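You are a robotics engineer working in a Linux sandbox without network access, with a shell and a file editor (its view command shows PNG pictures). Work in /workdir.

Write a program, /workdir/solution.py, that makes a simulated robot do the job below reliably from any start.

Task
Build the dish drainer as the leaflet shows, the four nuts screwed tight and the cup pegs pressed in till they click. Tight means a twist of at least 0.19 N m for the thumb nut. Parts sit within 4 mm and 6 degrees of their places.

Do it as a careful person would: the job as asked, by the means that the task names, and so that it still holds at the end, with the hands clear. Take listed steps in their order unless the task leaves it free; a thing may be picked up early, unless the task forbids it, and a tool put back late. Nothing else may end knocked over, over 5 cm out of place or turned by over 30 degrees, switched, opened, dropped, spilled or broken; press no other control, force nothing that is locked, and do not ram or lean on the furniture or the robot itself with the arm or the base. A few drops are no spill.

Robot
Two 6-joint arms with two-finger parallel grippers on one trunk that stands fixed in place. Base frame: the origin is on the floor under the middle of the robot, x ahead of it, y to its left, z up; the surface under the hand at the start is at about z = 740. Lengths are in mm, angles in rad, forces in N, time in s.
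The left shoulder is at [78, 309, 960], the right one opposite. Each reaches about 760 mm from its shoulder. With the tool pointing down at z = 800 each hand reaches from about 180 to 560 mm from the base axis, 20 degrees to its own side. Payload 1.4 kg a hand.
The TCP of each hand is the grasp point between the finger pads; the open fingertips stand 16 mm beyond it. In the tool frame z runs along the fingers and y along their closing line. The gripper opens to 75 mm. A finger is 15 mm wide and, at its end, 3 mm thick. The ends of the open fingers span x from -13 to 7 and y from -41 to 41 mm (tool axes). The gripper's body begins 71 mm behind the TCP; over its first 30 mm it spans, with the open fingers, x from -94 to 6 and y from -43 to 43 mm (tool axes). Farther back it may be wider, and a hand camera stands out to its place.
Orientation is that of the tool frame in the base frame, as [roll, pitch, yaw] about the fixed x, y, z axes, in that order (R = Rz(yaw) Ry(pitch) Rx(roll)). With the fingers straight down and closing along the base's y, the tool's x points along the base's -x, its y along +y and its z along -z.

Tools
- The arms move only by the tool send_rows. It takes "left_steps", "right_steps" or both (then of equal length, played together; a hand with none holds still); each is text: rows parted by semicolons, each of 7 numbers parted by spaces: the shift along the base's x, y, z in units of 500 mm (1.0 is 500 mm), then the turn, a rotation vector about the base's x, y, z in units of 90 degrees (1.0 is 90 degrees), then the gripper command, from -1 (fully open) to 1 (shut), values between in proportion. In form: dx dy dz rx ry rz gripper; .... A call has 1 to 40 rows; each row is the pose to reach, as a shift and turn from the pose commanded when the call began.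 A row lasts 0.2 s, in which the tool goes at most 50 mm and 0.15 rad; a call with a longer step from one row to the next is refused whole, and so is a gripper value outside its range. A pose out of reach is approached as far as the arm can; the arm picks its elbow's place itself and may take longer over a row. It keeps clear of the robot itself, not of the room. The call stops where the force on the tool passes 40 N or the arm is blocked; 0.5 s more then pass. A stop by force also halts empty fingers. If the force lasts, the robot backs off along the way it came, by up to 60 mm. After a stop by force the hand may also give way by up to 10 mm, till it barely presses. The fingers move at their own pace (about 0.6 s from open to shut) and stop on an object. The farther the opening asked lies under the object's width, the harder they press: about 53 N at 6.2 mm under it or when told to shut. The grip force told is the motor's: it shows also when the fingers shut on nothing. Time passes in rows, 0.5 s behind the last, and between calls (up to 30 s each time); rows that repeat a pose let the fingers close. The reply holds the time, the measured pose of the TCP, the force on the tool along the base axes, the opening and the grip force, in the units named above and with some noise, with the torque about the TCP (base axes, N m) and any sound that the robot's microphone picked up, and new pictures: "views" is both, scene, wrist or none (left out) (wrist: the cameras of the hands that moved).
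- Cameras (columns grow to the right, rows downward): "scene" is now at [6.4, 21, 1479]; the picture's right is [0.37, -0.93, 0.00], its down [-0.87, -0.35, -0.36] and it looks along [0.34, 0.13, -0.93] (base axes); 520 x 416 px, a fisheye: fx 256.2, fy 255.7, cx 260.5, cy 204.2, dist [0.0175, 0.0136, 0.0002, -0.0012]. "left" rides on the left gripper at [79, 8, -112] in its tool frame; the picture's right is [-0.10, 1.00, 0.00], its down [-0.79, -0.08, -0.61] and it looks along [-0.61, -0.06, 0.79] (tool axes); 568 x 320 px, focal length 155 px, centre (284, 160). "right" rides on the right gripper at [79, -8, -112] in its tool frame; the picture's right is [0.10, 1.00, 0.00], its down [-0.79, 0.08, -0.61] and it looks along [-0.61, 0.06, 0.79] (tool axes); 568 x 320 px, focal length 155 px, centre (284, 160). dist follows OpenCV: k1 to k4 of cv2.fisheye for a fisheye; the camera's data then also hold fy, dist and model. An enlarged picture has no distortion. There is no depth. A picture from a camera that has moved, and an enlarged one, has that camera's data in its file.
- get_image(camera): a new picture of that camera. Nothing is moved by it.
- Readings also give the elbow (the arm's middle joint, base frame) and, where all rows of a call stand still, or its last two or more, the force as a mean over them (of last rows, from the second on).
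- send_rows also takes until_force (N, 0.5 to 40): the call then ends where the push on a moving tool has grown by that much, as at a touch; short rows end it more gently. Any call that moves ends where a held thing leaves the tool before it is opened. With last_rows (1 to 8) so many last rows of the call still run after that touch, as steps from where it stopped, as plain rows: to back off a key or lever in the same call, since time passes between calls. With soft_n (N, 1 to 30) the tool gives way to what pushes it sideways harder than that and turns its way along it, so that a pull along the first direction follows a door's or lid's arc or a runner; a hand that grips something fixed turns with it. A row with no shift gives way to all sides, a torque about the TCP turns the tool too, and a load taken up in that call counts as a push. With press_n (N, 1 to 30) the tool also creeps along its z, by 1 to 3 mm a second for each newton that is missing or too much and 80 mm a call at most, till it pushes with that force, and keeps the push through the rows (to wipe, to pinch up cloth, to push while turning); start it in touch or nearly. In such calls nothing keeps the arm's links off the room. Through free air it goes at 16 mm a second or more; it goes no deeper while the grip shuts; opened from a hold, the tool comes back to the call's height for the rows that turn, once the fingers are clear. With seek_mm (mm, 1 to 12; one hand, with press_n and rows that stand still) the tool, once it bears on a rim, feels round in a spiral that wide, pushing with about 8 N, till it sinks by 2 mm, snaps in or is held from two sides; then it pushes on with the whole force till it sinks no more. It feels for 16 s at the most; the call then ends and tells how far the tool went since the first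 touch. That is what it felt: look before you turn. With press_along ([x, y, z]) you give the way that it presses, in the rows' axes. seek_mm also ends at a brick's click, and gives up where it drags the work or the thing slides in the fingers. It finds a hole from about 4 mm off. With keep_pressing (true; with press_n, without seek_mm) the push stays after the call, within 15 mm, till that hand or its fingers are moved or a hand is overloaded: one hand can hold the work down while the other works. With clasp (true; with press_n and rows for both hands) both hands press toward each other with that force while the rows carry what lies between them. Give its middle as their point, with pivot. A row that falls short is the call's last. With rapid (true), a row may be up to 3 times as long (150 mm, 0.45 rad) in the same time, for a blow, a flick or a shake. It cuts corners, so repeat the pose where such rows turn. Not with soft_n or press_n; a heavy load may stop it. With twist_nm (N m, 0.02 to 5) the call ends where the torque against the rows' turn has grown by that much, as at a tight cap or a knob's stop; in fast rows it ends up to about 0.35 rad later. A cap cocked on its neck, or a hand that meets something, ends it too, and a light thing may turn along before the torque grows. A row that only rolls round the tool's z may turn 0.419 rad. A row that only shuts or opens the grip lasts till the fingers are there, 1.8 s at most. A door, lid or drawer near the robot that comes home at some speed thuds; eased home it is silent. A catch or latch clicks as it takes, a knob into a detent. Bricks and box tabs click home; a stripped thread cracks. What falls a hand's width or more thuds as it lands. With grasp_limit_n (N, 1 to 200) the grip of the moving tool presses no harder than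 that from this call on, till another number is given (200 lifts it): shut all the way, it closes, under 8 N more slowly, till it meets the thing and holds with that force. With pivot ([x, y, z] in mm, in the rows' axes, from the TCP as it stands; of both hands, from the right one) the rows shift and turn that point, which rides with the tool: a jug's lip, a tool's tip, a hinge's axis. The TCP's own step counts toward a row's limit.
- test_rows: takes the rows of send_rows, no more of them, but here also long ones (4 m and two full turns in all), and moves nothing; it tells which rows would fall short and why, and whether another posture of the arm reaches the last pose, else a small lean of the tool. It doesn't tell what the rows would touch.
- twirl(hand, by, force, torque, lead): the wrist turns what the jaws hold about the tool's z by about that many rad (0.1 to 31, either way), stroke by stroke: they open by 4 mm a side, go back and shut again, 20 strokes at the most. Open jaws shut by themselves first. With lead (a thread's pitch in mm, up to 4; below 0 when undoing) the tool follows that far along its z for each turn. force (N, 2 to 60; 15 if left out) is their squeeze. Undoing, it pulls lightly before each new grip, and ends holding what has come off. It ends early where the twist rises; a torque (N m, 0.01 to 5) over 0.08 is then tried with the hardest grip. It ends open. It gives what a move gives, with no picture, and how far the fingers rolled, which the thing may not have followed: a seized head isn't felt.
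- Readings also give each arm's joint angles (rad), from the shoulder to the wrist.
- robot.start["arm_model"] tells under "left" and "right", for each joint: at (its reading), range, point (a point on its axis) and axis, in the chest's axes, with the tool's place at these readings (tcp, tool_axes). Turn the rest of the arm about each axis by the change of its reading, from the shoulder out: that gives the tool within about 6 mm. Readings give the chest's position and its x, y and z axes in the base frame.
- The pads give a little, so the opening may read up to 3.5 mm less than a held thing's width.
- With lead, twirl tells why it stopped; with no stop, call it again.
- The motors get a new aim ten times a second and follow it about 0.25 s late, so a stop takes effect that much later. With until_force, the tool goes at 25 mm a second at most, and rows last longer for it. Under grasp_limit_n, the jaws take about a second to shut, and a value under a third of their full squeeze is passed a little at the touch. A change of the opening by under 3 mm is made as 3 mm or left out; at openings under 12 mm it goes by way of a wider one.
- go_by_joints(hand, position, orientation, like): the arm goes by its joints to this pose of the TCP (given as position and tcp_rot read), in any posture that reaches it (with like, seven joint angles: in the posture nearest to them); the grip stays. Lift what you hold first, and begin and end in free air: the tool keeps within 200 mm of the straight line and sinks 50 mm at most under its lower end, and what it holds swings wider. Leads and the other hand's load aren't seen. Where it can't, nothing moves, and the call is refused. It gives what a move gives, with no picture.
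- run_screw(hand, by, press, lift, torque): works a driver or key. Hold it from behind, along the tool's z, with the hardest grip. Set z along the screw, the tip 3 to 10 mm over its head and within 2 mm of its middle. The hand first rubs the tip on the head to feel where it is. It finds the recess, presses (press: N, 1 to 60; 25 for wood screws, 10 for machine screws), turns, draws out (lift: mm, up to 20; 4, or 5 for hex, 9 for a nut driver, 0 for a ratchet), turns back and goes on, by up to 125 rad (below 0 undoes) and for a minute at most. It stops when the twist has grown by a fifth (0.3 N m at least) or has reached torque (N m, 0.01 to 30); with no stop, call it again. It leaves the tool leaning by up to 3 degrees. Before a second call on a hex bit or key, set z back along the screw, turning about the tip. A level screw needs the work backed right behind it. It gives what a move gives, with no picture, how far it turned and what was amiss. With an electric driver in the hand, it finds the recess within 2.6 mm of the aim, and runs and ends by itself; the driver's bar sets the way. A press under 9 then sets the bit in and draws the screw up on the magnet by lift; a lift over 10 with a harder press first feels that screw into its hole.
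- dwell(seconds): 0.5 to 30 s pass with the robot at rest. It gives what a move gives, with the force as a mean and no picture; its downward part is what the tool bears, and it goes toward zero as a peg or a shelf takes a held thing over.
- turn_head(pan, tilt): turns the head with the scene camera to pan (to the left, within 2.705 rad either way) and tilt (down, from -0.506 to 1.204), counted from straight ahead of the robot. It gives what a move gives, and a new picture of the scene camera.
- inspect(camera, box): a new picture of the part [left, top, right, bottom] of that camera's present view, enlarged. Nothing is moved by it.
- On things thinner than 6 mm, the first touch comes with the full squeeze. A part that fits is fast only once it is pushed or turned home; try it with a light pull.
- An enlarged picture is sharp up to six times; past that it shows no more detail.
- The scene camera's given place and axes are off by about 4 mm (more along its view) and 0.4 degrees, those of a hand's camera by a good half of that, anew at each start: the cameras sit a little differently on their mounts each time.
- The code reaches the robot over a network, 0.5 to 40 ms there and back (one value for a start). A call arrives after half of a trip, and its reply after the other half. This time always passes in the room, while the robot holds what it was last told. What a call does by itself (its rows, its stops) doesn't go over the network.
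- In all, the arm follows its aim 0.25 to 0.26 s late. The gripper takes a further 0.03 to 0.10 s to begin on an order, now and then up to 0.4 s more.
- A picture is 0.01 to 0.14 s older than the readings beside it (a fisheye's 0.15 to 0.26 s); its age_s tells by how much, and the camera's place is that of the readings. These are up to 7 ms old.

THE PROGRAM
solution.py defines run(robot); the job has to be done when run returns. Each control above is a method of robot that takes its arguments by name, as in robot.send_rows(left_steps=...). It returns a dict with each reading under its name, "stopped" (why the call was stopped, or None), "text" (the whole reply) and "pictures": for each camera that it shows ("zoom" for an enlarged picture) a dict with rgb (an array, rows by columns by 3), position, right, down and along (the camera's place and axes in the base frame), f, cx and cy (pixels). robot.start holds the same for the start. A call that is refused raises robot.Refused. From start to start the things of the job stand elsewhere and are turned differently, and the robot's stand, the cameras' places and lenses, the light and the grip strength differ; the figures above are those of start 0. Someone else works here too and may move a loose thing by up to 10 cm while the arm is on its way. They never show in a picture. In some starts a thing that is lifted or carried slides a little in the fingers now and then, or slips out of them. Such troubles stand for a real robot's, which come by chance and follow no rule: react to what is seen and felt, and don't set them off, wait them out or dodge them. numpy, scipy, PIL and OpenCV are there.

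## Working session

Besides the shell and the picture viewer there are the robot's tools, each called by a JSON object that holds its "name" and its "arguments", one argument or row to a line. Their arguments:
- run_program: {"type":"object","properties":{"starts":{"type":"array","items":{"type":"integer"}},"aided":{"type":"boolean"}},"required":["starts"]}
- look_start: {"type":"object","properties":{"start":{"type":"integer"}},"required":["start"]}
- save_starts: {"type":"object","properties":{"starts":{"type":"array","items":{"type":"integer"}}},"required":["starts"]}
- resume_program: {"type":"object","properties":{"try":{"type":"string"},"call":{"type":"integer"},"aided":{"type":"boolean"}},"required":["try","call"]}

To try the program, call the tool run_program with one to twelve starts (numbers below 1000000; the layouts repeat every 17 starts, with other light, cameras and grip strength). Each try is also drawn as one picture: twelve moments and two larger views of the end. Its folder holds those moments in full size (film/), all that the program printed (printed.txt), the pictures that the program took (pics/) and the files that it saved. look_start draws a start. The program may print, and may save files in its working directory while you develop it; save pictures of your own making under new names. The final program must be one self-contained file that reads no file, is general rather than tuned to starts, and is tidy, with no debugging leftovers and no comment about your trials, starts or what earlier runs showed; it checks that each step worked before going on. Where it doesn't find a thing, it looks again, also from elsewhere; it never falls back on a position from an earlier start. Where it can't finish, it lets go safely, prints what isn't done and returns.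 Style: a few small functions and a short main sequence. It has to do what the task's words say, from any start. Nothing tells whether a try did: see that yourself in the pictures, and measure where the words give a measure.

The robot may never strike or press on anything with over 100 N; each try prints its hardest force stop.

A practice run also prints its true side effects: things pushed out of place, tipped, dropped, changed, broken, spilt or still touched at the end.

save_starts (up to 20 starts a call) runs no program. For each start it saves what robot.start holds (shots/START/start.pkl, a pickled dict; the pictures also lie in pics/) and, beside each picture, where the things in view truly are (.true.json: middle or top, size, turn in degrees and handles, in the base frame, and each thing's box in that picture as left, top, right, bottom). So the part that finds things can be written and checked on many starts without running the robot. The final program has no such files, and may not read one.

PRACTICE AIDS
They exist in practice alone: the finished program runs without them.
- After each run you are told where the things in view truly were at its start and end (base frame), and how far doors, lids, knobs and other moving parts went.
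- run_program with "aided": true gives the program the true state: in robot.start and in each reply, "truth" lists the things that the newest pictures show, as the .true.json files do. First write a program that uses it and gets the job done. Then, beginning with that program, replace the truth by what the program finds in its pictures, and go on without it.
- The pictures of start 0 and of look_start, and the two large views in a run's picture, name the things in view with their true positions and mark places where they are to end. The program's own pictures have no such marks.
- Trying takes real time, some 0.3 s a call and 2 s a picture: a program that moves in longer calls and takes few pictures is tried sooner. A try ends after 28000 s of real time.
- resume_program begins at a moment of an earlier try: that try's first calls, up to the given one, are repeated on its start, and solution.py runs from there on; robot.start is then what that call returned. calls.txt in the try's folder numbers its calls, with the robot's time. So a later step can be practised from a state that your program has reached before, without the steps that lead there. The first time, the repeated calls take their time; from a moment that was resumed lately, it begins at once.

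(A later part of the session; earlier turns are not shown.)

```bash
cd /workdir && cat src/g_world.py src/h_skills.py src/i_main.py
```

```text
# ---------------------------------------------------------------- what the robot knows of the table

CERTAIN = {"nut": 0.62, "rail": 0.52}


class World:
    def __init__(self, robot):
        self.robot, self.hands = robot, [Hand(robot, name) for name in SIDE]
        kinds = ["base", "hoop holder", "peg holder", "rail", "rail", "divider", "pot"] + ["nut"] * 4
        self.kit = [Body(kind, on_table(0, 0)) for kind in kinds]
        self.base, hoops, pegs = self.kit[:3]
        self.kit += [Body("tall hoop" if i > 2 else "low hoop", frame((42 * (i - 2.5), 0, 5)), hoops) for i in range(6)]
        self.kit += [Body("peg", frame((55 * i, 0, 5)), pegs) for i in (-1, 0, 1)]
        self.trunk, self.lost = Body("trunk", np.eye(4)), set(self.kit[:len(kinds)])
        self.clutter, self.table = np.full(MAP_SIZE, TABLE_Z, np.float32), None

    def standing(self, without=()):
        gone = [*without, *self.lost, *[hand.tool for hand in self.hands]]
        return [body for body in self.kit if not any(body.rides_on(other) for other in gone)] + [self.trunk]

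    def scene(self):
        return self.standing() + [body for hand in self.hands for body in hand.bodies + [hand.held] if body]

    def family(self, body):
        return [other for other in self.kit if other.rides_on(body)]


def travel(world, hand, goal, opening=None):
    """Takes a hand to a pose, with the other one out of the way."""
    for other in world.hands:
        if other is not hand:
            park(world, other)
    move(world, hand, goal, opening)


def move(world, hand, goal, opening=None):
    stops = plan_route(Room(world), hand, goal, max(hand.opening, opening or 0))
    if norm(hand.true_pose(stops[0])[:3, 3] - hand.pose[:3, 3]) > 5:
        hand.go(hand.true_pose(stops[0]), 25)
    if opening is not None:
        hand.grip = 1 - 2 * opening / FULL_OPENING
    hand.swing(stops[1:])
    hand.go(goal, 20)


def park(world, hand):
    s = SIDE[hand.name]
    aside = tool_pose(shoulder(hand.name) + (50, s * 240, 60), 1.35 * s, 0.2)
    if norm(hand.pose[:3, 3] - aside[:3, 3]) > 30:
        move(world, hand, aside)


def search(world, top):
    """Looks for the lost things in a view from above."""
    for body in world.kit:
        if body in world.lost:
            quality = find(top, body, world.family(body), world.scene())
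            debug("find", body.kind, round(quality, 2), body.place)  # DEV
            if quality > CERTAIN.get(body.kind, 0.35):
                world.lost.remove(body)


def survey(world):
    """Finds all that stands on the table with the head's camera."""
    for hand in world.hands:
        park(world, hand)
    world.robot.turn_head(pan=0.0, tilt=1.0)
    boxes = [[left, top, left + 110, top + 110] for top in (100, 200) for left in (55, 155, 255, 355)]
    pictures = [world.robot.inspect(camera="scene", box=box)["pictures"]["zoom"] for box in boxes]
    top = top_view([View(picture, Body("camera", camera_pose(picture))) for picture in pictures])
    world.lost = {body for body in world.kit if body.parent is None}
    search(world, top)
    things = world.standing()[:-1]
    if world.table is None and things:
        world.table = hull_mask(extent(things))
    world.clutter = clutter_heights(top, world.scene(), MAP[world.table][:, 0].min())
    snap([top], things, world, "survey")  # DEV


def calibrate_camera(world, hand):
    """Finds how the camera sits on the gripper, by the fingertips."""
    hand.set_opening(60)
    view, slack = hand.view(), [loose(hand.camera, 2, 2, 2, 0.003, 0.003, 0.003)]
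    fit([view], hand.fingers, slack, world.scene(), (4, 3, 2), 2)
    tips = [apply(finger.pose, (0, 0, z)) for finger in hand.fingers for z in (16, -20)]
    share, _ = fit([enlarge(world.robot, hand.name, view, tips)], hand.fingers, slack, world.scene(), (5, 3, 2))
    debug("camera", gap(slack[0][1], hand.camera.local) * K, list(share.values()))  # DEV


def viewpoints(world, hand, target, count, heights):
    """Poses, as unlike each other as may be, from which the hand's camera has a good view of a point."""
    rng, room = np.random.default_rng(0), Room(world)
    draws = rng.uniform((-280, -250, heights[0], -np.pi, -0.25), (60, 250, heights[1], np.pi, 0.45), (1500, 5))
    poses = np.array([tool_pose(target + draw[:3], *draw[3:]) for draw in draws])
    seen = (np.linalg.inv(poses @ hand.camera.local) @ np.r_[target, 1])[:, :3]
    postures = hand.joints_to(poses)
    off_axis = np.arccos(unit(seen) @ unit(np.array([0, -0.3, 1])))
    cost = strain(postures) + off_axis + norm(seen) / 500
    good = np.argsort(cost)[:250]
    good = good[np.isfinite(cost[good]) & (off_axis[good] < 0.5) & (room.clearance(poses[good], hand_skin(60), True) > 30)]
    chosen = list(good[:1])
    while 0 < len(chosen) < count:
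        unlike = norm((postures[good, None] - postures[chosen]) * (2, 1, 1, 1.5, 1.5, 1)).min(1)
        chosen.append(good[(unlike - cost[good]).argmax()])
    return sorted(poses[chosen], key=lambda T: hand.joints_to(T)[5])


def calibrate_arm(world, hand):
    """Finds the errors of an arm's joints from views of the base."""
    base = world.base
    for pose in viewpoints(world, hand, base.place, 7, (160, 220)):
        travel(world, hand, pose)
        view, slack, scene = hand.view(), [loose(hand.wrist, 2 * UNKNOWN_ARM)], world.scene()
        before = hand.pose  # DEV
        best_nudge(view, [base], hand.wrist, lattice(0, 0, 0, (0.12, 17), (0.12, 17), (0.09, 5)), scene, blur=2, spacing=6)
        fit([view], [base], slack, scene, (6, 4, 3))
        halves = [apply(base.pose, corners(x, (-110, 110), (0, 40))) for x in ((-150, 0), (0, 150))]
        views = [v for v in (enlarge(world.robot, hand.name, view, half) for half in halves) if v]
        share, information = fit(views or [view], [base], slack, scene, (4, 3, 2))
        debug(hand.name, "share %.2f" % share[base], hand.pose[:3, 3] - before[:3, 3], rotvec(hand.pose @ inv(before)) * 1e3)  # DEV
        if share[base] > 0.6:
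            hand.learn(information * 0.1)
    debug("zero", hand.zero * 1e3, hand.shift)  # DEV
    if len(hand.sightings) < 4:
        raise Trouble(f"the {hand.name} hand does not see the base where it should be")


# ---------------------------------------------------------------- handling the parts

IN_HAND = np.array([2, 0.3, 2, 0.008, 0.04, 0.008])


def look(world, hand, traced, slack, spots, steps=()):
    """Fits some bodies to a new picture of the hand's camera and to enlargements of some spots (body, points)."""
    view, scene = hand.view(), world.scene()
    slack = [loose(hand.wrist, 1.5 * PLAY)] + slack
    for body, nudges in steps:
        best_nudge(view, [b for b in traced if b.rides_on(body)], body, nudges, scene, spacing=3)
    fit([view], traced, slack, scene, (4, 3, 2), 3)
    views = [view] + [v for v in (enlarge(world.robot, hand.name, view, apply(b.pose, p)) for b, p in spots) if v]
    share, _ = fit(views, traced, slack, scene, (5, 3, 2))
    hand.keep_play()
    debug("  look", {b.kind: round(float(s), 2) for b, s in share.items()}, *[f"{b.kind}:{gap(T, b.local) * K}" for b, T, _ in slack])  # DEV
    snap(views, traced, world, traced[0].kind)  # DEV
    return share


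def around(body):
    return body, skin(body.kind)


def root_of(body):
    return body if body.parent is None else root_of(body.parent)


def look_at(world, hand, part, search_mm):
    """Finds exactly where a standing part is."""
    root = root_of(part)
    traced = [root] if root is part or not part.solids else [part, root]
    slack = [sliding(root, 4, 0.05)] + [loose(part, 0.7, 0.7, 0.5, 0.01, 0.01, 0.01)] * (len(traced) - 1)
    count = search_mm // 2 * 2 + 1
    steps = lattice((search_mm, count), (search_mm, count), 0, 0, 0, 0 if root.kind in ROUND else (search_mm / 200, 5))
    share = look(world, hand, traced, slack, [around(traced[0])], [(root, steps)])
    if min(share.values()) < 0.4:
        raise Trouble(f"the {part.kind} is not where it was")


def take(world, plan):
    """Grips a part and lifts it clear of its seat."""
    hand, part, grip = plan.hand, plan.part, GRIPS[plan.part.kind]
    on_part = inv(part.pose) @ plan.take
    travel(world, hand, raised(plan.take, grip.lift + 10), grip.opening)
    for height, search_mm in ((18, 16), (0, 4)):
        look_at(world, hand, part, search_mm)
        hand.settle(raised(part.pose @ on_part, height), within=0.6)
    hand.set_opening(0, grasp_limit_n=8)
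    hand.send([hand.aim] * 4)
    debug("  grip", part.kind, hand.opening, hand.force, gap(part.pose @ on_part, hand.pose) * K)  # DEV
    if part.kind == "socket":
        return
    hand.pinch.local = frame(PAD)
    hand.held, part.parent, part.local = part, hand.pinch, inv(plan.hold @ frame(PAD))
    aligned = norm(rotvec(inv(on_part) @ turns_of(part.kind)[0] @ plan.hold)[:2]) < 0.01
    if not grip.give:
        hand.set_opening(0, grasp_limit_n=200)
    hand.go(raised(hand.pose, grip.lift), 10)
    hand.set_opening(0, grasp_limit_n=200)
    debug("  lifted", hand.opening, hand.force)  # DEV
    if abs(hand.opening - grip.width + 1) > 4:
        raise Trouble(f"the {part.kind} is not in the {hand.name} hand")


def line_up(world, hand, goal, parent, height):
    """Holds the part exactly above its goal, going by what the camera sees of both."""
    part = hand.held
    neighbours = [b for b in world.family(parent) if b is parent or b.kind in ("rail", "pot")] if parent else []
    for i in range(6):
        slack = [loose(hand.pinch, IN_HAND)] + ([sliding(parent, 1.5, 0.01)] if parent else [])
        slack += [loose(b, 0.3, 0.3, 0.3, 1e-3, 1e-3, 1e-3) for b in neighbours[1:]]
        steps = [(hand.pinch, lattice((6, 9), 0, (4, 5), 0, (0.12, 9), 0))] + [(b, lattice((8, 9), (8, 9), 0, 0, 0, (0.03, 5))) for b in neighbours[:1]]
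        foot = skin(part.kind)[skin(part.kind)[:, 2] < 25]
        spots = [around(part)] if part.kind in ("rail", "nut") else [(part, np.vstack([foot, foot - height * UP]))]
        share = look(world, hand, [part] + neighbours, slack, spots, steps * (i == 0))
        if share[part] < 0.3 or (parent and share[parent] < 0.4):
            raise Trouble(f"the {part.kind} or its place is not to be seen")
        target = raised(parent.pose @ goal if parent else goal, height)
        miss = apply(target, foot) - apply(part.pose, foot)
        debug("  miss", gap(target, part.pose) * K)  # DEV
        if norm(miss[:, :2]).max() < (0.6 if parent else 3):
            break
        hand.settle(target @ inv(part.pose) @ hand.pose, target[:3, 3])


def lower(hand, floor, shake):
    """Lowers the part till it rests, shaking it a little where it sticks. Returns its height over the floor."""
    part, level, stuck, row = hand.held, hand.aim, 0, 0
    hand.send([raised(level, -2)])
    sag, idle = hand.read[2, 3] - hand.aim[2, 3], hand.force[2]
    while stuck < (6 if shake else 2):
        before, start = part.place[2], hand.aim[2, 3]
        end = hand.read[2, 3] - sag - (3 if stuck else np.clip(before - floor, 3, 5))
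        aims = []
        for k in range(10 if stuck and shake else 2):
            row += 1
            size = shake * min(stuck, 2) / 2
            way = size * np.sin(1.257 * row) * np.array([np.cos(0.27 * row), np.sin(0.27 * row), 0])
            T = turned(level, UP * 0.005 * size * np.sin(1.7 * row), part.place)
            aims.append(shifted(T, way + UP * (start + (end - start) * min(1, (k + 1) / 2) - level[2, 3])))
        hand.send(aims + [raised(level, end - level[2, 3])])
        stuck = stuck + 1 if before - part.place[2] < 1.2 or hand.force[2] - idle > 6 else 0
        debug("  lower %.1f" % (part.place[2] - floor), stuck, hand.force, heard(hand), end=";")  # DEV
        if stuck and part.place[2] - floor < 3:
            break
    debug()  # DEV
    return part.place[2] - floor


def heard(hand):
    text = hand.reply["text"]
    return text[text.find("sound"):].split("\n")[0] if "sound" in text else ""


def release(world, hand, pose, parent):
    part, grip = hand.held, GRIPS[hand.held.kind]
    hand.send([raised(hand.aim, max(hand.read[2, 3] - hand.aim[2, 3] - 2, 0))])
    hand.set_opening(grip.width + 7)
    hand.held, part.parent, part.local = None, parent, pose
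    hand.go(raised(hand.pose, 22), 10)


def give(world, hand, goal, parent):
    """Sets the held part into its place on a parent, or onto the table."""
    part, grip = hand.held, GRIPS[hand.held.kind]
    entry = grip.entry if parent else 12
    variants = goal @ turns_of(part.kind)
    poses = (parent.pose if parent else np.eye(4)) @ variants @ inv(part.pose) @ hand.pose
    cost = Room(world).cost(hand, poses, grip.width + 6, entry)
    goal = variants[cost.argmin()]
    travel(world, hand, raised(poses[cost.argmin()], entry + 3))
    floor = (parent.pose @ goal if parent else goal)[2, 3] + 7 * (part.kind == "nut" and parent is not None)
    for _ in range(3):
        line_up(world, hand, goal, parent, entry)
        if lower(hand, floor, 3 * bool(parent)) < 4:
            break
        hand.go(raised(hand.pose, floor + entry - part.place[2]), 8)
    else:
        raise Trouble(f"the {part.kind} does not go into its place")
    if part.kind == "peg":
        press(hand)
    release(world, hand, goal, parent)
    look_at(world, hand, part, 4)


def press(hand):
    for k in range(8):
        hand.send([raised(hand.aim, -3)] * 2)
        debug("  press", hand.held.place[2], hand.force, heard(hand))  # DEV
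        if heard(hand):
            break


def screw(world, nut):
    """Turns a nut down its stud, stroke by stroke, till it is tight."""
    cost, hand, tilt, first, last = plan_strokes(Room(world, [nut]), world.hands, nut.place)
    debug("strokes", cost, np.degrees([tilt, first, last]))  # DEV
    if np.isinf(cost):
        raise Trouble("there is no room to turn a nut")
    seat, rise = nut.local, 7.0

    def at(heading):
        return grasp(apply(world.base.pose @ seat, (0, 0, GRIPS["nut"].height + rise)), heading, tilt)

    def sweep(a, b, **options):
        return hand.glide(lambda u: hand.reading_at(at(a + (b - a) * u)), 24, **options)

    nut.local = raised(seat, rise)
    travel(world, hand, raised(at(first), 22), 34)
    look_at(world, hand, nut, 4)
    hand.settle(at(first), within=0.6)
    for stroke in range(int(60 / (first - last))):
        hand.set_opening(0, grasp_limit_n=25)
        hand.send([hand.aim] * 2)
        rise = max(rise - (first - last) / (2 * np.pi), 0)
        stopped = sweep(first, last, twist_nm=0.25)["stopped"]
        now = first - wrap(first - yaw_of(hand.pose @ frame(rotation=DOWN)) - 1) - 1
        debug("  stroke", stroke, hand.opening, np.degrees(now).round(), np.array(hand.reply[hand.name + "_torque"]) * 100, hand.force, stopped)  # DEV
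        if stopped:
            hand.set_opening(0, grasp_limit_n=40)
            for _ in range(12):
                hand.send([turned(hand.aim, -0.03 * UP, nut.place)] * 2)
                debug("   twist", np.array(hand.reply[hand.name + "_torque"]) * 100, heard(hand))  # DEV
                if hand.reply[hand.name + "_torque"][2] > 0.33:
                    break
            hand.send([hand.read])
        hand.set_opening(34)
        if stopped:
            break
        sweep(now, first)
    nut.local = seat
    hand.go(raised(hand.pose, 22), 10)
    look_at(world, hand, nut, 4)


def slide_base(world, jobs, worth):
    """Pulls the base by a socket to where the jobs are in easy reach, after clearing its way."""
    base = world.base
    shift, in_way = plan_shift(world, jobs, worth)
    debug("shift", shift, [b.kind for b in in_way])  # DEV
    if not shift.any():
        return
    path = distance_to(hull_mask(np.vstack([extent([base]), extent([base]) + shift]))) < 10
    for thing in in_way:
        cost, plan, spot = plan_rest(world, thing, avoid=path)
        if np.isinf(cost):
            raise Trouble(f"the {thing.kind} cannot be moved out of the base's way")
        take(world, plan)
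        give(world, plan.hand, spot, None)
    handles = [Body("socket", frame((x, y, 0)), base) for x, y in SOCKETS]
    plan = min((plan_transfer(Room(world), world.hands, h, shifted(h.pose, shift), Room(world, [base])) for h in handles),
               key=lambda plan: plan.cost)
    if np.isinf(plan.cost):
        raise Trouble("no hand can pull the base")
    hand = plan.hand
    take(world, plan)
    hand.set_opening(0, grasp_limit_n=200)
    hand.go(shifted(hand.pose, shift), 8)
    base.local = shifted(base.local, shift)
    hand.set_opening(34)
    hand.go(raised(hand.pose, 30), 10)
    look_at(world, hand, base, 16)


# ---------------------------------------------------------------- the leaflet's steps

STEPS = {"rail": [(0, y, FLOOR) for y in RAIL_Y],
         "nut": [(x, y, FLOOR + RAIL_HEIGHT) for x in (-STUD_X, STUD_X) for y in RAIL_Y],
         "tall hoop": [(x, np.mean(RAIL_Y), FLOOR) for x in HOOP_X[:3]],
         "low hoop": [(x, np.mean(RAIL_Y), FLOOR) for x in HOOP_X[3:]],
         "peg": [(x, y, FLOOR) for x, y in SOCKETS],
         "pot": [(*RING, FLOOR)],
         "divider": [(*RING, FLOOR + 3)]}


def spare(world, kind):
    return [b for b in world.standing() if b.kind == kind and b.parent is not world.base]


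def open_places(world, kind):
    built = [b.local[:3, 3] for b in world.kit if b.kind == kind and b.parent is world.base]
    return [place for place in STEPS[kind] if all(norm(place - other) > 12 for other in built)]


def jobs_left(world, now):
    jobs = []
    for kind in STEPS:
        sides = {"left" if b.place[1] > 0 else "right" for b in spare(world, kind)}
        hands = list(SIDE) if kind == "nut" or not sides else sides
        jobs += [(hands, place, 1 if kind == now else 0.5) for place in open_places(world, kind)]
    return jobs


def add_part(world, kind):
    """Builds in one part of a kind: the easiest one, by way of the table if need be."""
    base = world.base
    places = open_places(world, kind)
    if kind != "nut":
        side = shoulder("left" if spare(world, kind)[0].place[1] > 0 else "right")
        places = [max(places, key=lambda place: norm(apply(base.pose, place) - side))]
    pairs = [(part, frame(place)) for part in spare(world, kind) for place in places]
    rooms = {part: Room(world, [part]) for part in spare(world, kind)}
    plan, goal = min(((plan_transfer(rooms[part], world.hands, part, base.pose @ goal), goal) for part, goal in pairs),
                     key=lambda option: option[0].cost)
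    debug("plan", kind, plan.cost, plan.hand and plan.hand.name, plan.part.place, goal[:3, 3])  # DEV
    if plan.cost > 3 and plan.part.parent is None:
        cost, first, spot = plan_rest(world, plan.part, base.pose @ goal)
        debug("relay", cost, spot is not None and spot[:3, 3])  # DEV
        if cost < plan.cost:
            take(world, first)
            return give(world, first.hand, spot, None)
    if np.isinf(plan.cost):
        raise Trouble(f"no hand can bring a {kind} to its place")
    take(world, plan)
    give(world, plan.hand, goal, base)
    if kind == "nut":
        screw(world, plan.part)


def build(world):
    for kind in STEPS:
        if open_places(world, kind):
            checkpoint(world, kind)  # DEV
            slide_base(world, jobs_left(world, kind), 2)
        while open_places(world, kind):
            add_part(world, kind)


def run(robot):
    world = World(robot)
    survey(world)
    for hand in world.hands:
        calibrate_camera(world, hand)
    for hand in world.hands:
        calibrate_arm(world, hand)
    build(world)
    for hand in world.hands:
        park(world, hand)
```

```bash
cd /workdir && cat src/c_vision.py src/e_survey.py
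```

```text
# ---------------------------------------------------------------- matching the shapes to pictures

class Body:
    """Something with a pose: on its own, or riding on a parent."""

    def __init__(self, kind, local, parent=None):
        self.kind, self.solids = kind, SHAPES.get(kind, [])
        self.local, self.parent = local, parent

    @property
    def pose(self):
        return self.local if self.parent is None else self.parent.pose @ self.local

    @property
    def place(self):
        return self.pose[:3, 3]

    def put(self, pose, parent=None):
        self.local, self.parent = (pose if parent is None else inv(parent.pose) @ pose), parent

    def rides_on(self, other):
        return self is other or (self.parent is not None and self.parent.rides_on(other))


def camera_pose(picture):
    axes = np.column_stack([picture["right"], picture["down"], picture["along"]])
    return frame(picture["position"], Rotation.from_matrix(axes).as_matrix())


TINT = np.array([[1 / 3, 1 / 3, 1 / 3], [1.5, 0, -1.5], [-1, 2, -1]])


def tint(rgb):
    """Log brightness and two hue measures, weighted so that shadows count for little."""
    return np.log(np.asarray(rgb, np.float32) + 12) @ TINT.T.astype(np.float32)


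PAINT_TINT = tint(list(COLOURS.values()))


class View:
    """A pinhole picture and the body that stands for its camera."""

    def __init__(self, picture, camera):
        self.camera, self.rgb = camera, picture["rgb"]
        self.f, self.centre = picture["f"], np.array([picture["cx"], picture["cy"]]) - 0.5
        self.size = np.array(self.rgb.shape[1::-1])
        self.smooth = cv2.GaussianBlur(self.rgb.astype(np.float32), (0, 0), 0.7)

    def project(self, points):
        p = apply(inv(self.camera.pose), points)
        return self.centre + self.f * p[..., :2] / np.maximum(p[..., 2:], 1e-3), p[..., 2]

    def rays(self, pixels):
        xy = (np.asarray(pixels, float) - self.centre) / self.f
        return unit(np.concatenate([xy, np.ones_like(xy[..., :1])], -1)) @ self.camera.pose[:3, :3].T

    def at_height(self, pixels, z):
        d, o = self.rays(pixels), self.camera.place
        return o + d * (z - o[2]) / d[..., 2:]

    def holds(self, pixels, margin=2):
        return ((pixels > margin) & (pixels < self.size - 1 - margin)).all(-1)

    def sample(self, pixels):
        p = pixels.astype(np.float32)
        return cv2.remap(self.smooth, p[..., 0], p[..., 1], cv2.INTER_LINEAR, borderMode=cv2.BORDER_REPLICATE)


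def cast(bodies, origin, rays):
    """Distance and paint of the first thing that each ray meets."""
    depth, paint = np.full(len(rays), 1e5), np.full(len(rays), PAINT["table"])
    for body in bodies:
        T = inv(body.pose)
        o, d = apply(T, origin), rays @ T[:3, :3].T
        for solid in body.solids:
            v = solid.centre - o
            near = np.nonzero(v @ v - (d @ v) ** 2 < solid.radius ** 2)[0]
            if not len(near):
                continue
            rate = d[near] @ solid.planes[:, :3].T + 1e-12
            t = -(solid.planes[:, :3] @ o + solid.planes[:, 3]) / rate
            enter, leave = np.where(rate < 0, t, -1e9).max(1), np.where(rate > 0, t, 1e9).min(1)
            hit = (enter < leave) & (enter > 0) & (enter < depth[near])
            depth[near[hit]], paint[near[hit]] = enter[hit], solid.paint
    return depth, paint


def outline(body, view, spacing):
    """Points along the outlines of a body's solids, about spacing pixels apart, with the way the outline runs."""
    T = body.pose
    eye = apply(inv(T), view.camera.place)
    ends, paints = [np.zeros((0, 2, 3))], []
    for solid in body.solids:
        if solid.traced:
            front = (solid.planes[:, :3] @ eye + solid.planes[:, 3] > 0)[solid.faces]
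            e = solid.ends[front[:, 0] != front[:, 1]]
            wrong_way = np.cross(e[:, 1] - e[:, 0], e[:, 0] - eye) @ (solid.centre - eye) > 0
            e[wrong_way] = e[wrong_way, ::-1]
            ends.append(e)
            paints += [solid.paint] * len(e)
    ends = np.concatenate(ends)
    run = ends[:, 1] - ends[:, 0]
    length = np.cumsum(np.r_[0, norm(run) * view.f / norm(ends.mean(1) - eye) / spacing])
    marks = np.arange(0.5, length[-1])
    i = np.searchsorted(length, marks) - 1
    points = ends[i, 0] + run[i] * ((marks - length[i]) / np.diff(length)[i])[:, None]
    return apply(T, points), unit(run[i]) @ T[:3, :3].T, np.array(paints, int)[i]


class Edges:
    """The stretches of a body's outline that a view should show, and the change of colour across each."""

    def __init__(self, body, view, scene, spacing=4.0):
        self.body, self.view = body, view
        points, run, paint = outline(body, view, spacing)
        pixels, depth = view.project(points)
        keep = (depth > 20) & view.holds(pixels)
        points, run, paint, pixels = points[keep], run[keep], paint[keep], pixels[keep]
        across = unit(view.project(points + 0.2 * run)[0] - pixels)[:, ::-1] * (1, -1)
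        eye = view.camera.place
        depth, seen = cast(scene, eye, view.rays(np.vstack([pixels + k * across for k in (-0.5, 0.5, 2.5)])))
        depth, seen, distance = depth.reshape(3, -1), seen.reshape(3, -1), norm(points - eye)
        keep = ((seen[0] == paint) & (seen[1] != paint) & (seen[1] == seen[2]) & (depth[0] > distance - 12)
                & (depth[1] > distance - 2.5 * distance / view.f - 1))
        change = PAINT_TINT[seen[1]] - PAINT_TINT[paint]
        keep &= norm(change) > 0.3
        self.points, self.across, self.change = apply(inv(body.pose), points[keep]), across[keep], change[keep]
        self.per_mm = view.f / distance[keep]

    def pixels(self):
        return self.view.project(apply(self.body.pose, self.points))[0]

    def responses(self, reach):
        """How well the picture shows the expected change of colour, at offsets across the outline."""
        offsets = np.arange(-reach - 2, reach + 2.5)
        self.start = self.pixels()
        self.colours = self.view.sample(self.start[:, None] + offsets[:, None] * self.across[:, None])
        tints = tint(self.colours)
        step = tints[:, 2:] - tints[:, :-2]
        along = np.einsum("nkc,nc->nk", step, unit(self.change))
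        return along * np.clip(along / (norm(step) + 1e-3), 0, 1) / norm(self.change)[:, None]

    def match(self, reach):
        """Finds the picture's edge near each point, to a fraction of a pixel."""
        if not len(self.points):
            self.found, self.good = np.zeros((0, 2)), np.zeros(0, bool)
            return
        response = self.responses(reach)
        inner, rows = response[:, 1:-1], np.arange(len(response))
        peak = (inner >= response[:, :-2]) & (inner >= response[:, 2:])
        score = np.where(peak, np.minimum(inner, 0.5), 0) / (1 + (np.arange(-reach, reach + 1) / (reach + 1)) ** 2)
        k = score.argmax(1)
        near = self.colours[rows[:, None], k[:, None] + np.arange(5)]
        rise = np.maximum(np.einsum("nkc,nc->nk", np.diff(near, axis=1), unit(near[:, 4] - near[:, 0])), 0) ** 2
        offset = k - reach + rise @ np.arange(-1.5, 2) / (rise.sum(1) + 1e-6)
        self.found, self.good = self.start + offset[:, None] * self.across, score[rows, k] > 0.1

    def misses(self):
        return ((self.found - self.pixels()) * self.across).sum(1)

    def slopes(self, body):
        """How the points move across the outline, in pixels, when a body is nudged."""
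        sign = self.body.rides_on(body) - self.view.camera.rides_on(body)
        if not sign:
            return np.zeros((len(self.points), 6))
        world, C, B = apply(self.body.pose, self.points), self.view.camera.pose, body.pose
        p = apply(inv(C), world)
        push = np.c_[self.across, -(self.across * p[:, :2]).sum(1) / p[:, 2]] * (self.view.f / p[:, 2:])
        push = sign * push @ C[:3, :3].T @ B[:3, :3]
        return np.c_[push, np.cross(apply(inv(B), world), push)]


def best_nudge(view, traced, body, steps, scene, blur=1.5, spacing=4.0):
    """Moves a body by that one of the steps which lays the outlines best on the view's edges. Returns its score."""
    edges = [Edges(b, view, scene, spacing) for b in traced]
    count = sum(len(e.points) for e in edges)
    if count < 6:
        return 0.0
    tints = cv2.GaussianBlur(tint(view.rgb), (0, 0), blur)
    slope = np.concatenate(np.gradient(tints, axis=(1, 0)), axis=2) * 2.5 * blur
    steps = np.asarray(steps, float)
    moves = np.tile(np.eye(4), (len(steps), 1, 1))
    moves[:, :3, :3], moves[:, :3, 3] = rot(steps[:, 3:]), steps[:, :3]
    moves = body.pose @ moves @ inv(body.pose)
    to_camera = inv(view.camera.pose) @ (np.linalg.inv(moves) if view.camera.rides_on(body) else moves)
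    score = np.zeros(len(steps))
    for e in edges:
        points = apply(e.body.pose, e.points)
        p = points @ to_camera[:, :3, :3].transpose(0, 2, 1) + to_camera[:, None, :3, 3]
        pixels = view.centre + view.f * p[..., :2] / np.maximum(p[..., 2:], 1)
        u, v = np.moveaxis(np.clip(pixels.round(), 0, view.size - 1).astype(int), -1, 0)
        want = (e.across[:, :, None] * e.change[:, None] / norm(e.change)[:, None, None] ** 2).reshape(-1, 6)
        score += (np.clip(np.einsum("snk,nk->sn", slope[v, u], want), -0.2, 0.6) * view.holds(pixels)).sum(1)
    body.local = nudged(body.local, steps[score.argmax()])
    return score.max() / count / 0.6


def lattice(*spans):
    """Steps on a grid: for each of the six numbers (reach, count), or 0."""
    return np.array(list(itertools.product(*[np.linspace(-s[0], s[0], s[1]) if s else [0.0] for s in spans])))


def loose(body, *spreads):
    """Says how far (mm and rad, in its own axes) a body may lie from where it is now believed to be."""
    return body, body.local, np.ravel(spreads)


def fit(views, traced, slack, scene, reaches=(6, 3, 2), spacing=4.0):
    """Moves the loose bodies in slack till the outlines of the traced bodies lie on the edges in the views.
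    Returns the share of each outline that was found, and how firmly the pictures fix the first loose body."""
    free, believed, spreads = zip(*slack)
    stiffness = 1 / np.maximum(np.concatenate(spreads), 1e-6) ** 2
    for reach in reaches:
        edges = [Edges(body, view, scene, spacing) for view in views for body in traced]
        for e in edges:
            e.match(reach)
        good = np.concatenate([e.good for e in edges])
        rough = np.concatenate([0.5 + 0.15 * e.per_mm for e in edges])
        for width in np.maximum(reach * np.array([[0.6], [0.4], [0.25], [0.15]]), rough):
            miss = np.concatenate([e.misses() for e in edges])
            J = np.vstack([np.hstack([e.slopes(body) for body in free]) for e in edges])
            weighted = J.T * (good * 0.12 / rough ** 2 / (1 + (miss / width) ** 2) ** 2)
            pull = np.concatenate([gap(body.local, T) for body, T in zip(free, believed)])
            step = np.linalg.solve(weighted @ J + np.diag(stiffness), weighted @ miss + stiffness * pull)
            for body, part in zip(free, step.reshape(-1, 6)):
                body.local = nudged(body.local, part)
    share = {}
    for body in traced:
        hits = np.concatenate([e.good & (abs(e.misses()) < 1 + 0.5 * e.per_mm) for e in edges if e.body is body])
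        share[body] = hits.sum() / max(len(hits), 8)
    return share, (weighted @ J)[:6, :6]


# ---------------------------------------------------------------- finding things on the table

CELL, MAP_CORNER, MAP_SIZE = 2.0, np.array([1000.0, 750.0]), (450, 750)
MAP = np.dstack([*(MAP_CORNER[:, None, None] - CELL * np.indices(MAP_SIZE)), np.full(MAP_SIZE, TABLE_Z)])


def blur(image, mm):
    return cv2.GaussianBlur(image.astype(np.float32), (0, 0), mm / CELL)


def top_view(views):
    """Views from one eye, merged into one that looks straight down and evenly lit. Its pixels are the map's cells."""
    rgb, best = np.zeros(MAP.shape, np.float32), np.zeros(MAP_SIZE)
    for view in views:
        pixels, depth = view.project(MAP)
        inside = np.minimum(pixels, view.size - 1 - pixels).min(-1) * (depth > 0)
        better = inside > best
        rgb[better], best[better] = view.sample(pixels)[better], inside[better]
    tints = tint(rgb)
    tints -= np.median(tints[(best > 0) & (abs(MAP[..., :2] - (520, 0)) < (190, 450)).all(-1)], axis=0)
    plain = (norm(tints[..., 1:]) < 0.2) & (tints[..., 0] > -0.6) & (best > 0)
    tints -= blur(tints * plain[..., None], 60) / (blur(plain, 60)[..., None] + 0.02)
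    tints[best == 0] = 0
    rgb = np.exp((tints + PAINT_TINT[PAINT["table"]]) @ np.linalg.inv(TINT).T) - 12
    eye = views[0].camera.place
    cy, cx = (MAP_CORNER - eye[:2]) / CELL + 0.5
    camera = Body("camera", frame(eye, [[0, -1, 0], [-1, 0, 0], [0, 0, -1]]))
    return View({"rgb": rgb.clip(0, 255).astype(np.uint8), "f": (eye[2] - TABLE_Z) / CELL, "cx": cx, "cy": cy}, camera)


def paint_masks(top):
    bright, warm, green = np.moveaxis(tint(top.rgb) - PAINT_TINT[PAINT["table"]], -1, 0)
    grey = (abs(warm + 0.15) < 0.3) & (abs(green) < 0.25)
    ridge, dent = [cv2.morphologyEx(bright, kind, np.ones((9, 9), np.uint8)) for kind in (cv2.MORPH_TOPHAT, cv2.MORPH_BLACKHAT)]
    masks = {"teal": (warm < -0.8) & (green > 0.4), "wood": warm > 0.3,
             "tray": (warm < -0.3) & (green < 0.3) & (bright < -0.2), "black": grey & (bright < -0.7),
             "white": grey & (ridge > 0.1) & (bright > -0.1), "shade": grey & (bright < -0.1),
             "pit": (bright < -0.7) & (dent > 0.15), "table": (abs(warm) < 0.2) & (abs(green) < 0.2) & (bright > -0.7)}
    return {PAINT[name]: mask for name, mask in masks.items()}


def cells_of(points):
    cells = np.clip((MAP_CORNER - points[..., :2]) / CELL + 0.5, 0, np.array(MAP_SIZE) - 1).astype(int)
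    return cells[..., 0], cells[..., 1]


def fill(image, pixels, value):
    cv2.fillConvexPoly(image, cv2.convexHull((pixels.clip(-3000, 3000) * 16).astype(np.int32)), value, shift=4)


def distance_to(mask):
    return cv2.distanceTransform((~mask).astype(np.uint8), cv2.DIST_L2, 5).clip(0, 1e4) * CELL


def covered(top, bodies):
    """The pixels behind some bodies."""
    mask = np.zeros(MAP_SIZE, np.uint8)
    for body in bodies:
        for solid in body.solids:
            pixels, depth = top.project(apply(body.pose, solid.corners))
            if depth.min() > 1:
                fill(mask, pixels, 1)
    return mask > 0


def extent(bodies):
    return np.vstack([apply(body.pose, solid.corners) for body in bodies for solid in body.solids])


def probes(family, paints):
    """Groups of points of one paint that the bodies show from above; last, points of the table around them."""
    points = extent(family)
    x, y = np.linspace(points.min(0) - 14, points.max(0) + 14, 90).T[:2]
    eye = np.array([x.mean(), y.mean(), 20000])
    rays = unit(corners(x, y, [TABLE_Z]) - eye)
    depth, paint = cast(family, eye, rays)
    hits = eye + rays * np.minimum(depth, eye[2] - TABLE_Z)[:, None]
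    clear = ndimage.distance_transform_edt((depth > 9e4).reshape(90, 90), (x[1] - x[0], y[1] - y[0])).ravel()
    wanted = (clear == 0) | (abs(clear - 12) < 4)
    groups = [(p, hits[wanted & (paint == p) & ((hits[:, 2] > TABLE_Z + 60) == high)]) for p in paints for high in (True, False)]
    return [(p, np.random.default_rng(0).permutation(points)[:32]) for p, points in groups if len(points)]


def paint_score(top, masks, groups, turn, shifts):
    """How well the probes lie on pixels of their paints, once turned and then shifted in each of some ways."""
    eye, shares = top.camera.place, []
    for paint, points in groups:
        points = points @ turn.T - eye
        cells = cells_of(eye[:2] + (shifts[:, None, :2] + points[:, :2]) * (TABLE_Z - eye[2]) / points[:, 2:])
        shares.append(masks[paint][cells].mean(1))
    return np.mean(shares[:-1], 0) * (0.4 + 0.6 * shares[-1])


def likely_moves(top, masks, groups, count):
    """The moves over the table that lay the probes best on their paints."""
    paint, points = groups[0]
    anchor, middle = points[norm(points - points.mean(0)).argmin()], groups[-1][1].mean(0)
    places = top.at_height(np.random.default_rng(0).permutation(np.argwhere(masks[paint] == 1))[:2500, ::-1], anchor[2])
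    turns = [rz(yaw) for yaw in np.radians(np.arange(0, 360, 5))]
    score = np.array([paint_score(top, masks, groups, R, places - R @ anchor) for R in turns])
    middles, moves = np.array([places + R @ (middle - anchor) for R in turns]), []
    score[(np.minimum(*[norm(middles - shoulder(hand)) for hand in SIDE]) > 850) | (abs(middles[..., 1]) > 660)] = 0
    while len(moves) < count and score.max(initial=0) > 0.3:
        i, j = np.unravel_index(score.argmax(), score.shape)
        moves.append(frame(places[j] - turns[i] @ anchor, turns[i]))
        score[norm(middles - middles[i, j]) < 20] = 0
    return moves


def sliding(body, mm, rad):
    """The slack of a body that lies on the table."""
    level = abs(body.pose[2, :3])
    return loose(body, mm * (1 - level), rad * level * (body.kind not in ROUND))


def find(top, body, family, known):
    """Looks for a body, with all that rides on it, where the known bodies leave room. Returns how well it fits."""
    hidden = distance_to(covered(top, known)) < 3
    masks = {paint: np.where(hidden, 0.6, mask) for paint, mask in paint_masks(top).items()}
    trials, scene = [(0.0, body.local)], known + family
    start = body.local = on_table(0, 0) @ UPRIGHT
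    groups = probes(family, masks)
    for move in likely_moves(top, masks, groups, 6):
        for yaw in {"base": (0, 180), "divider": (0, 36, 72, 108, 144)}.get(body.kind, (0,)):
            body.local = move @ start @ frame(rotation=rz(np.radians(yaw)))
            turn = 0 if body.kind in ROUND else (0.06, 7)
            best_nudge(top, family, body, lattice((12, 9), (12, 9), 0, 0, 0, turn), scene, spacing=3)
            share, _ = fit([top], family, [sliding(body, 8, 0.3)], scene, (3, 2, 2), 2)
            done = body.local @ inv(start)
            score = paint_score(top, masks, groups, done[:3, :3], done[None, :3, 3])[0]
            trials.append((score * np.mean(list(share.values())), body.local))
    quality, body.local = max(trials, key=lambda trial: trial[0])
    find.trials = trials  # DEV
    return quality


def clutter_heights(top, known, front):
    """How high something unknown may stand on each cell, given what the known bodies leave unexplained."""
    masks, bright = paint_masks(top), tint(top.rgb)[..., 0]
    busy = (abs(bright - blur(bright, 4)) > 0.1) | masks[PAINT["wood"]] | masks[PAINT["teal"]]
    busy &= (distance_to(covered(top, known)) > 14) & (MAP[..., 0] > front)
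    solid = distance_to(distance_to(busy) > 45) > 45
    solid = (distance_to(distance_to(~solid) > 14) < 16) | (MAP[..., 0] > 900)
    heights, standing = np.full(MAP_SIZE, TABLE_Z, np.float32), solid.copy()
    for height in range(10, 290, 10):
        heights[standing] = TABLE_Z + height + 10
        standing &= solid[cells_of(top.at_height(top.project(MAP + height * UP)[0], TABLE_Z))]
    return heights
```

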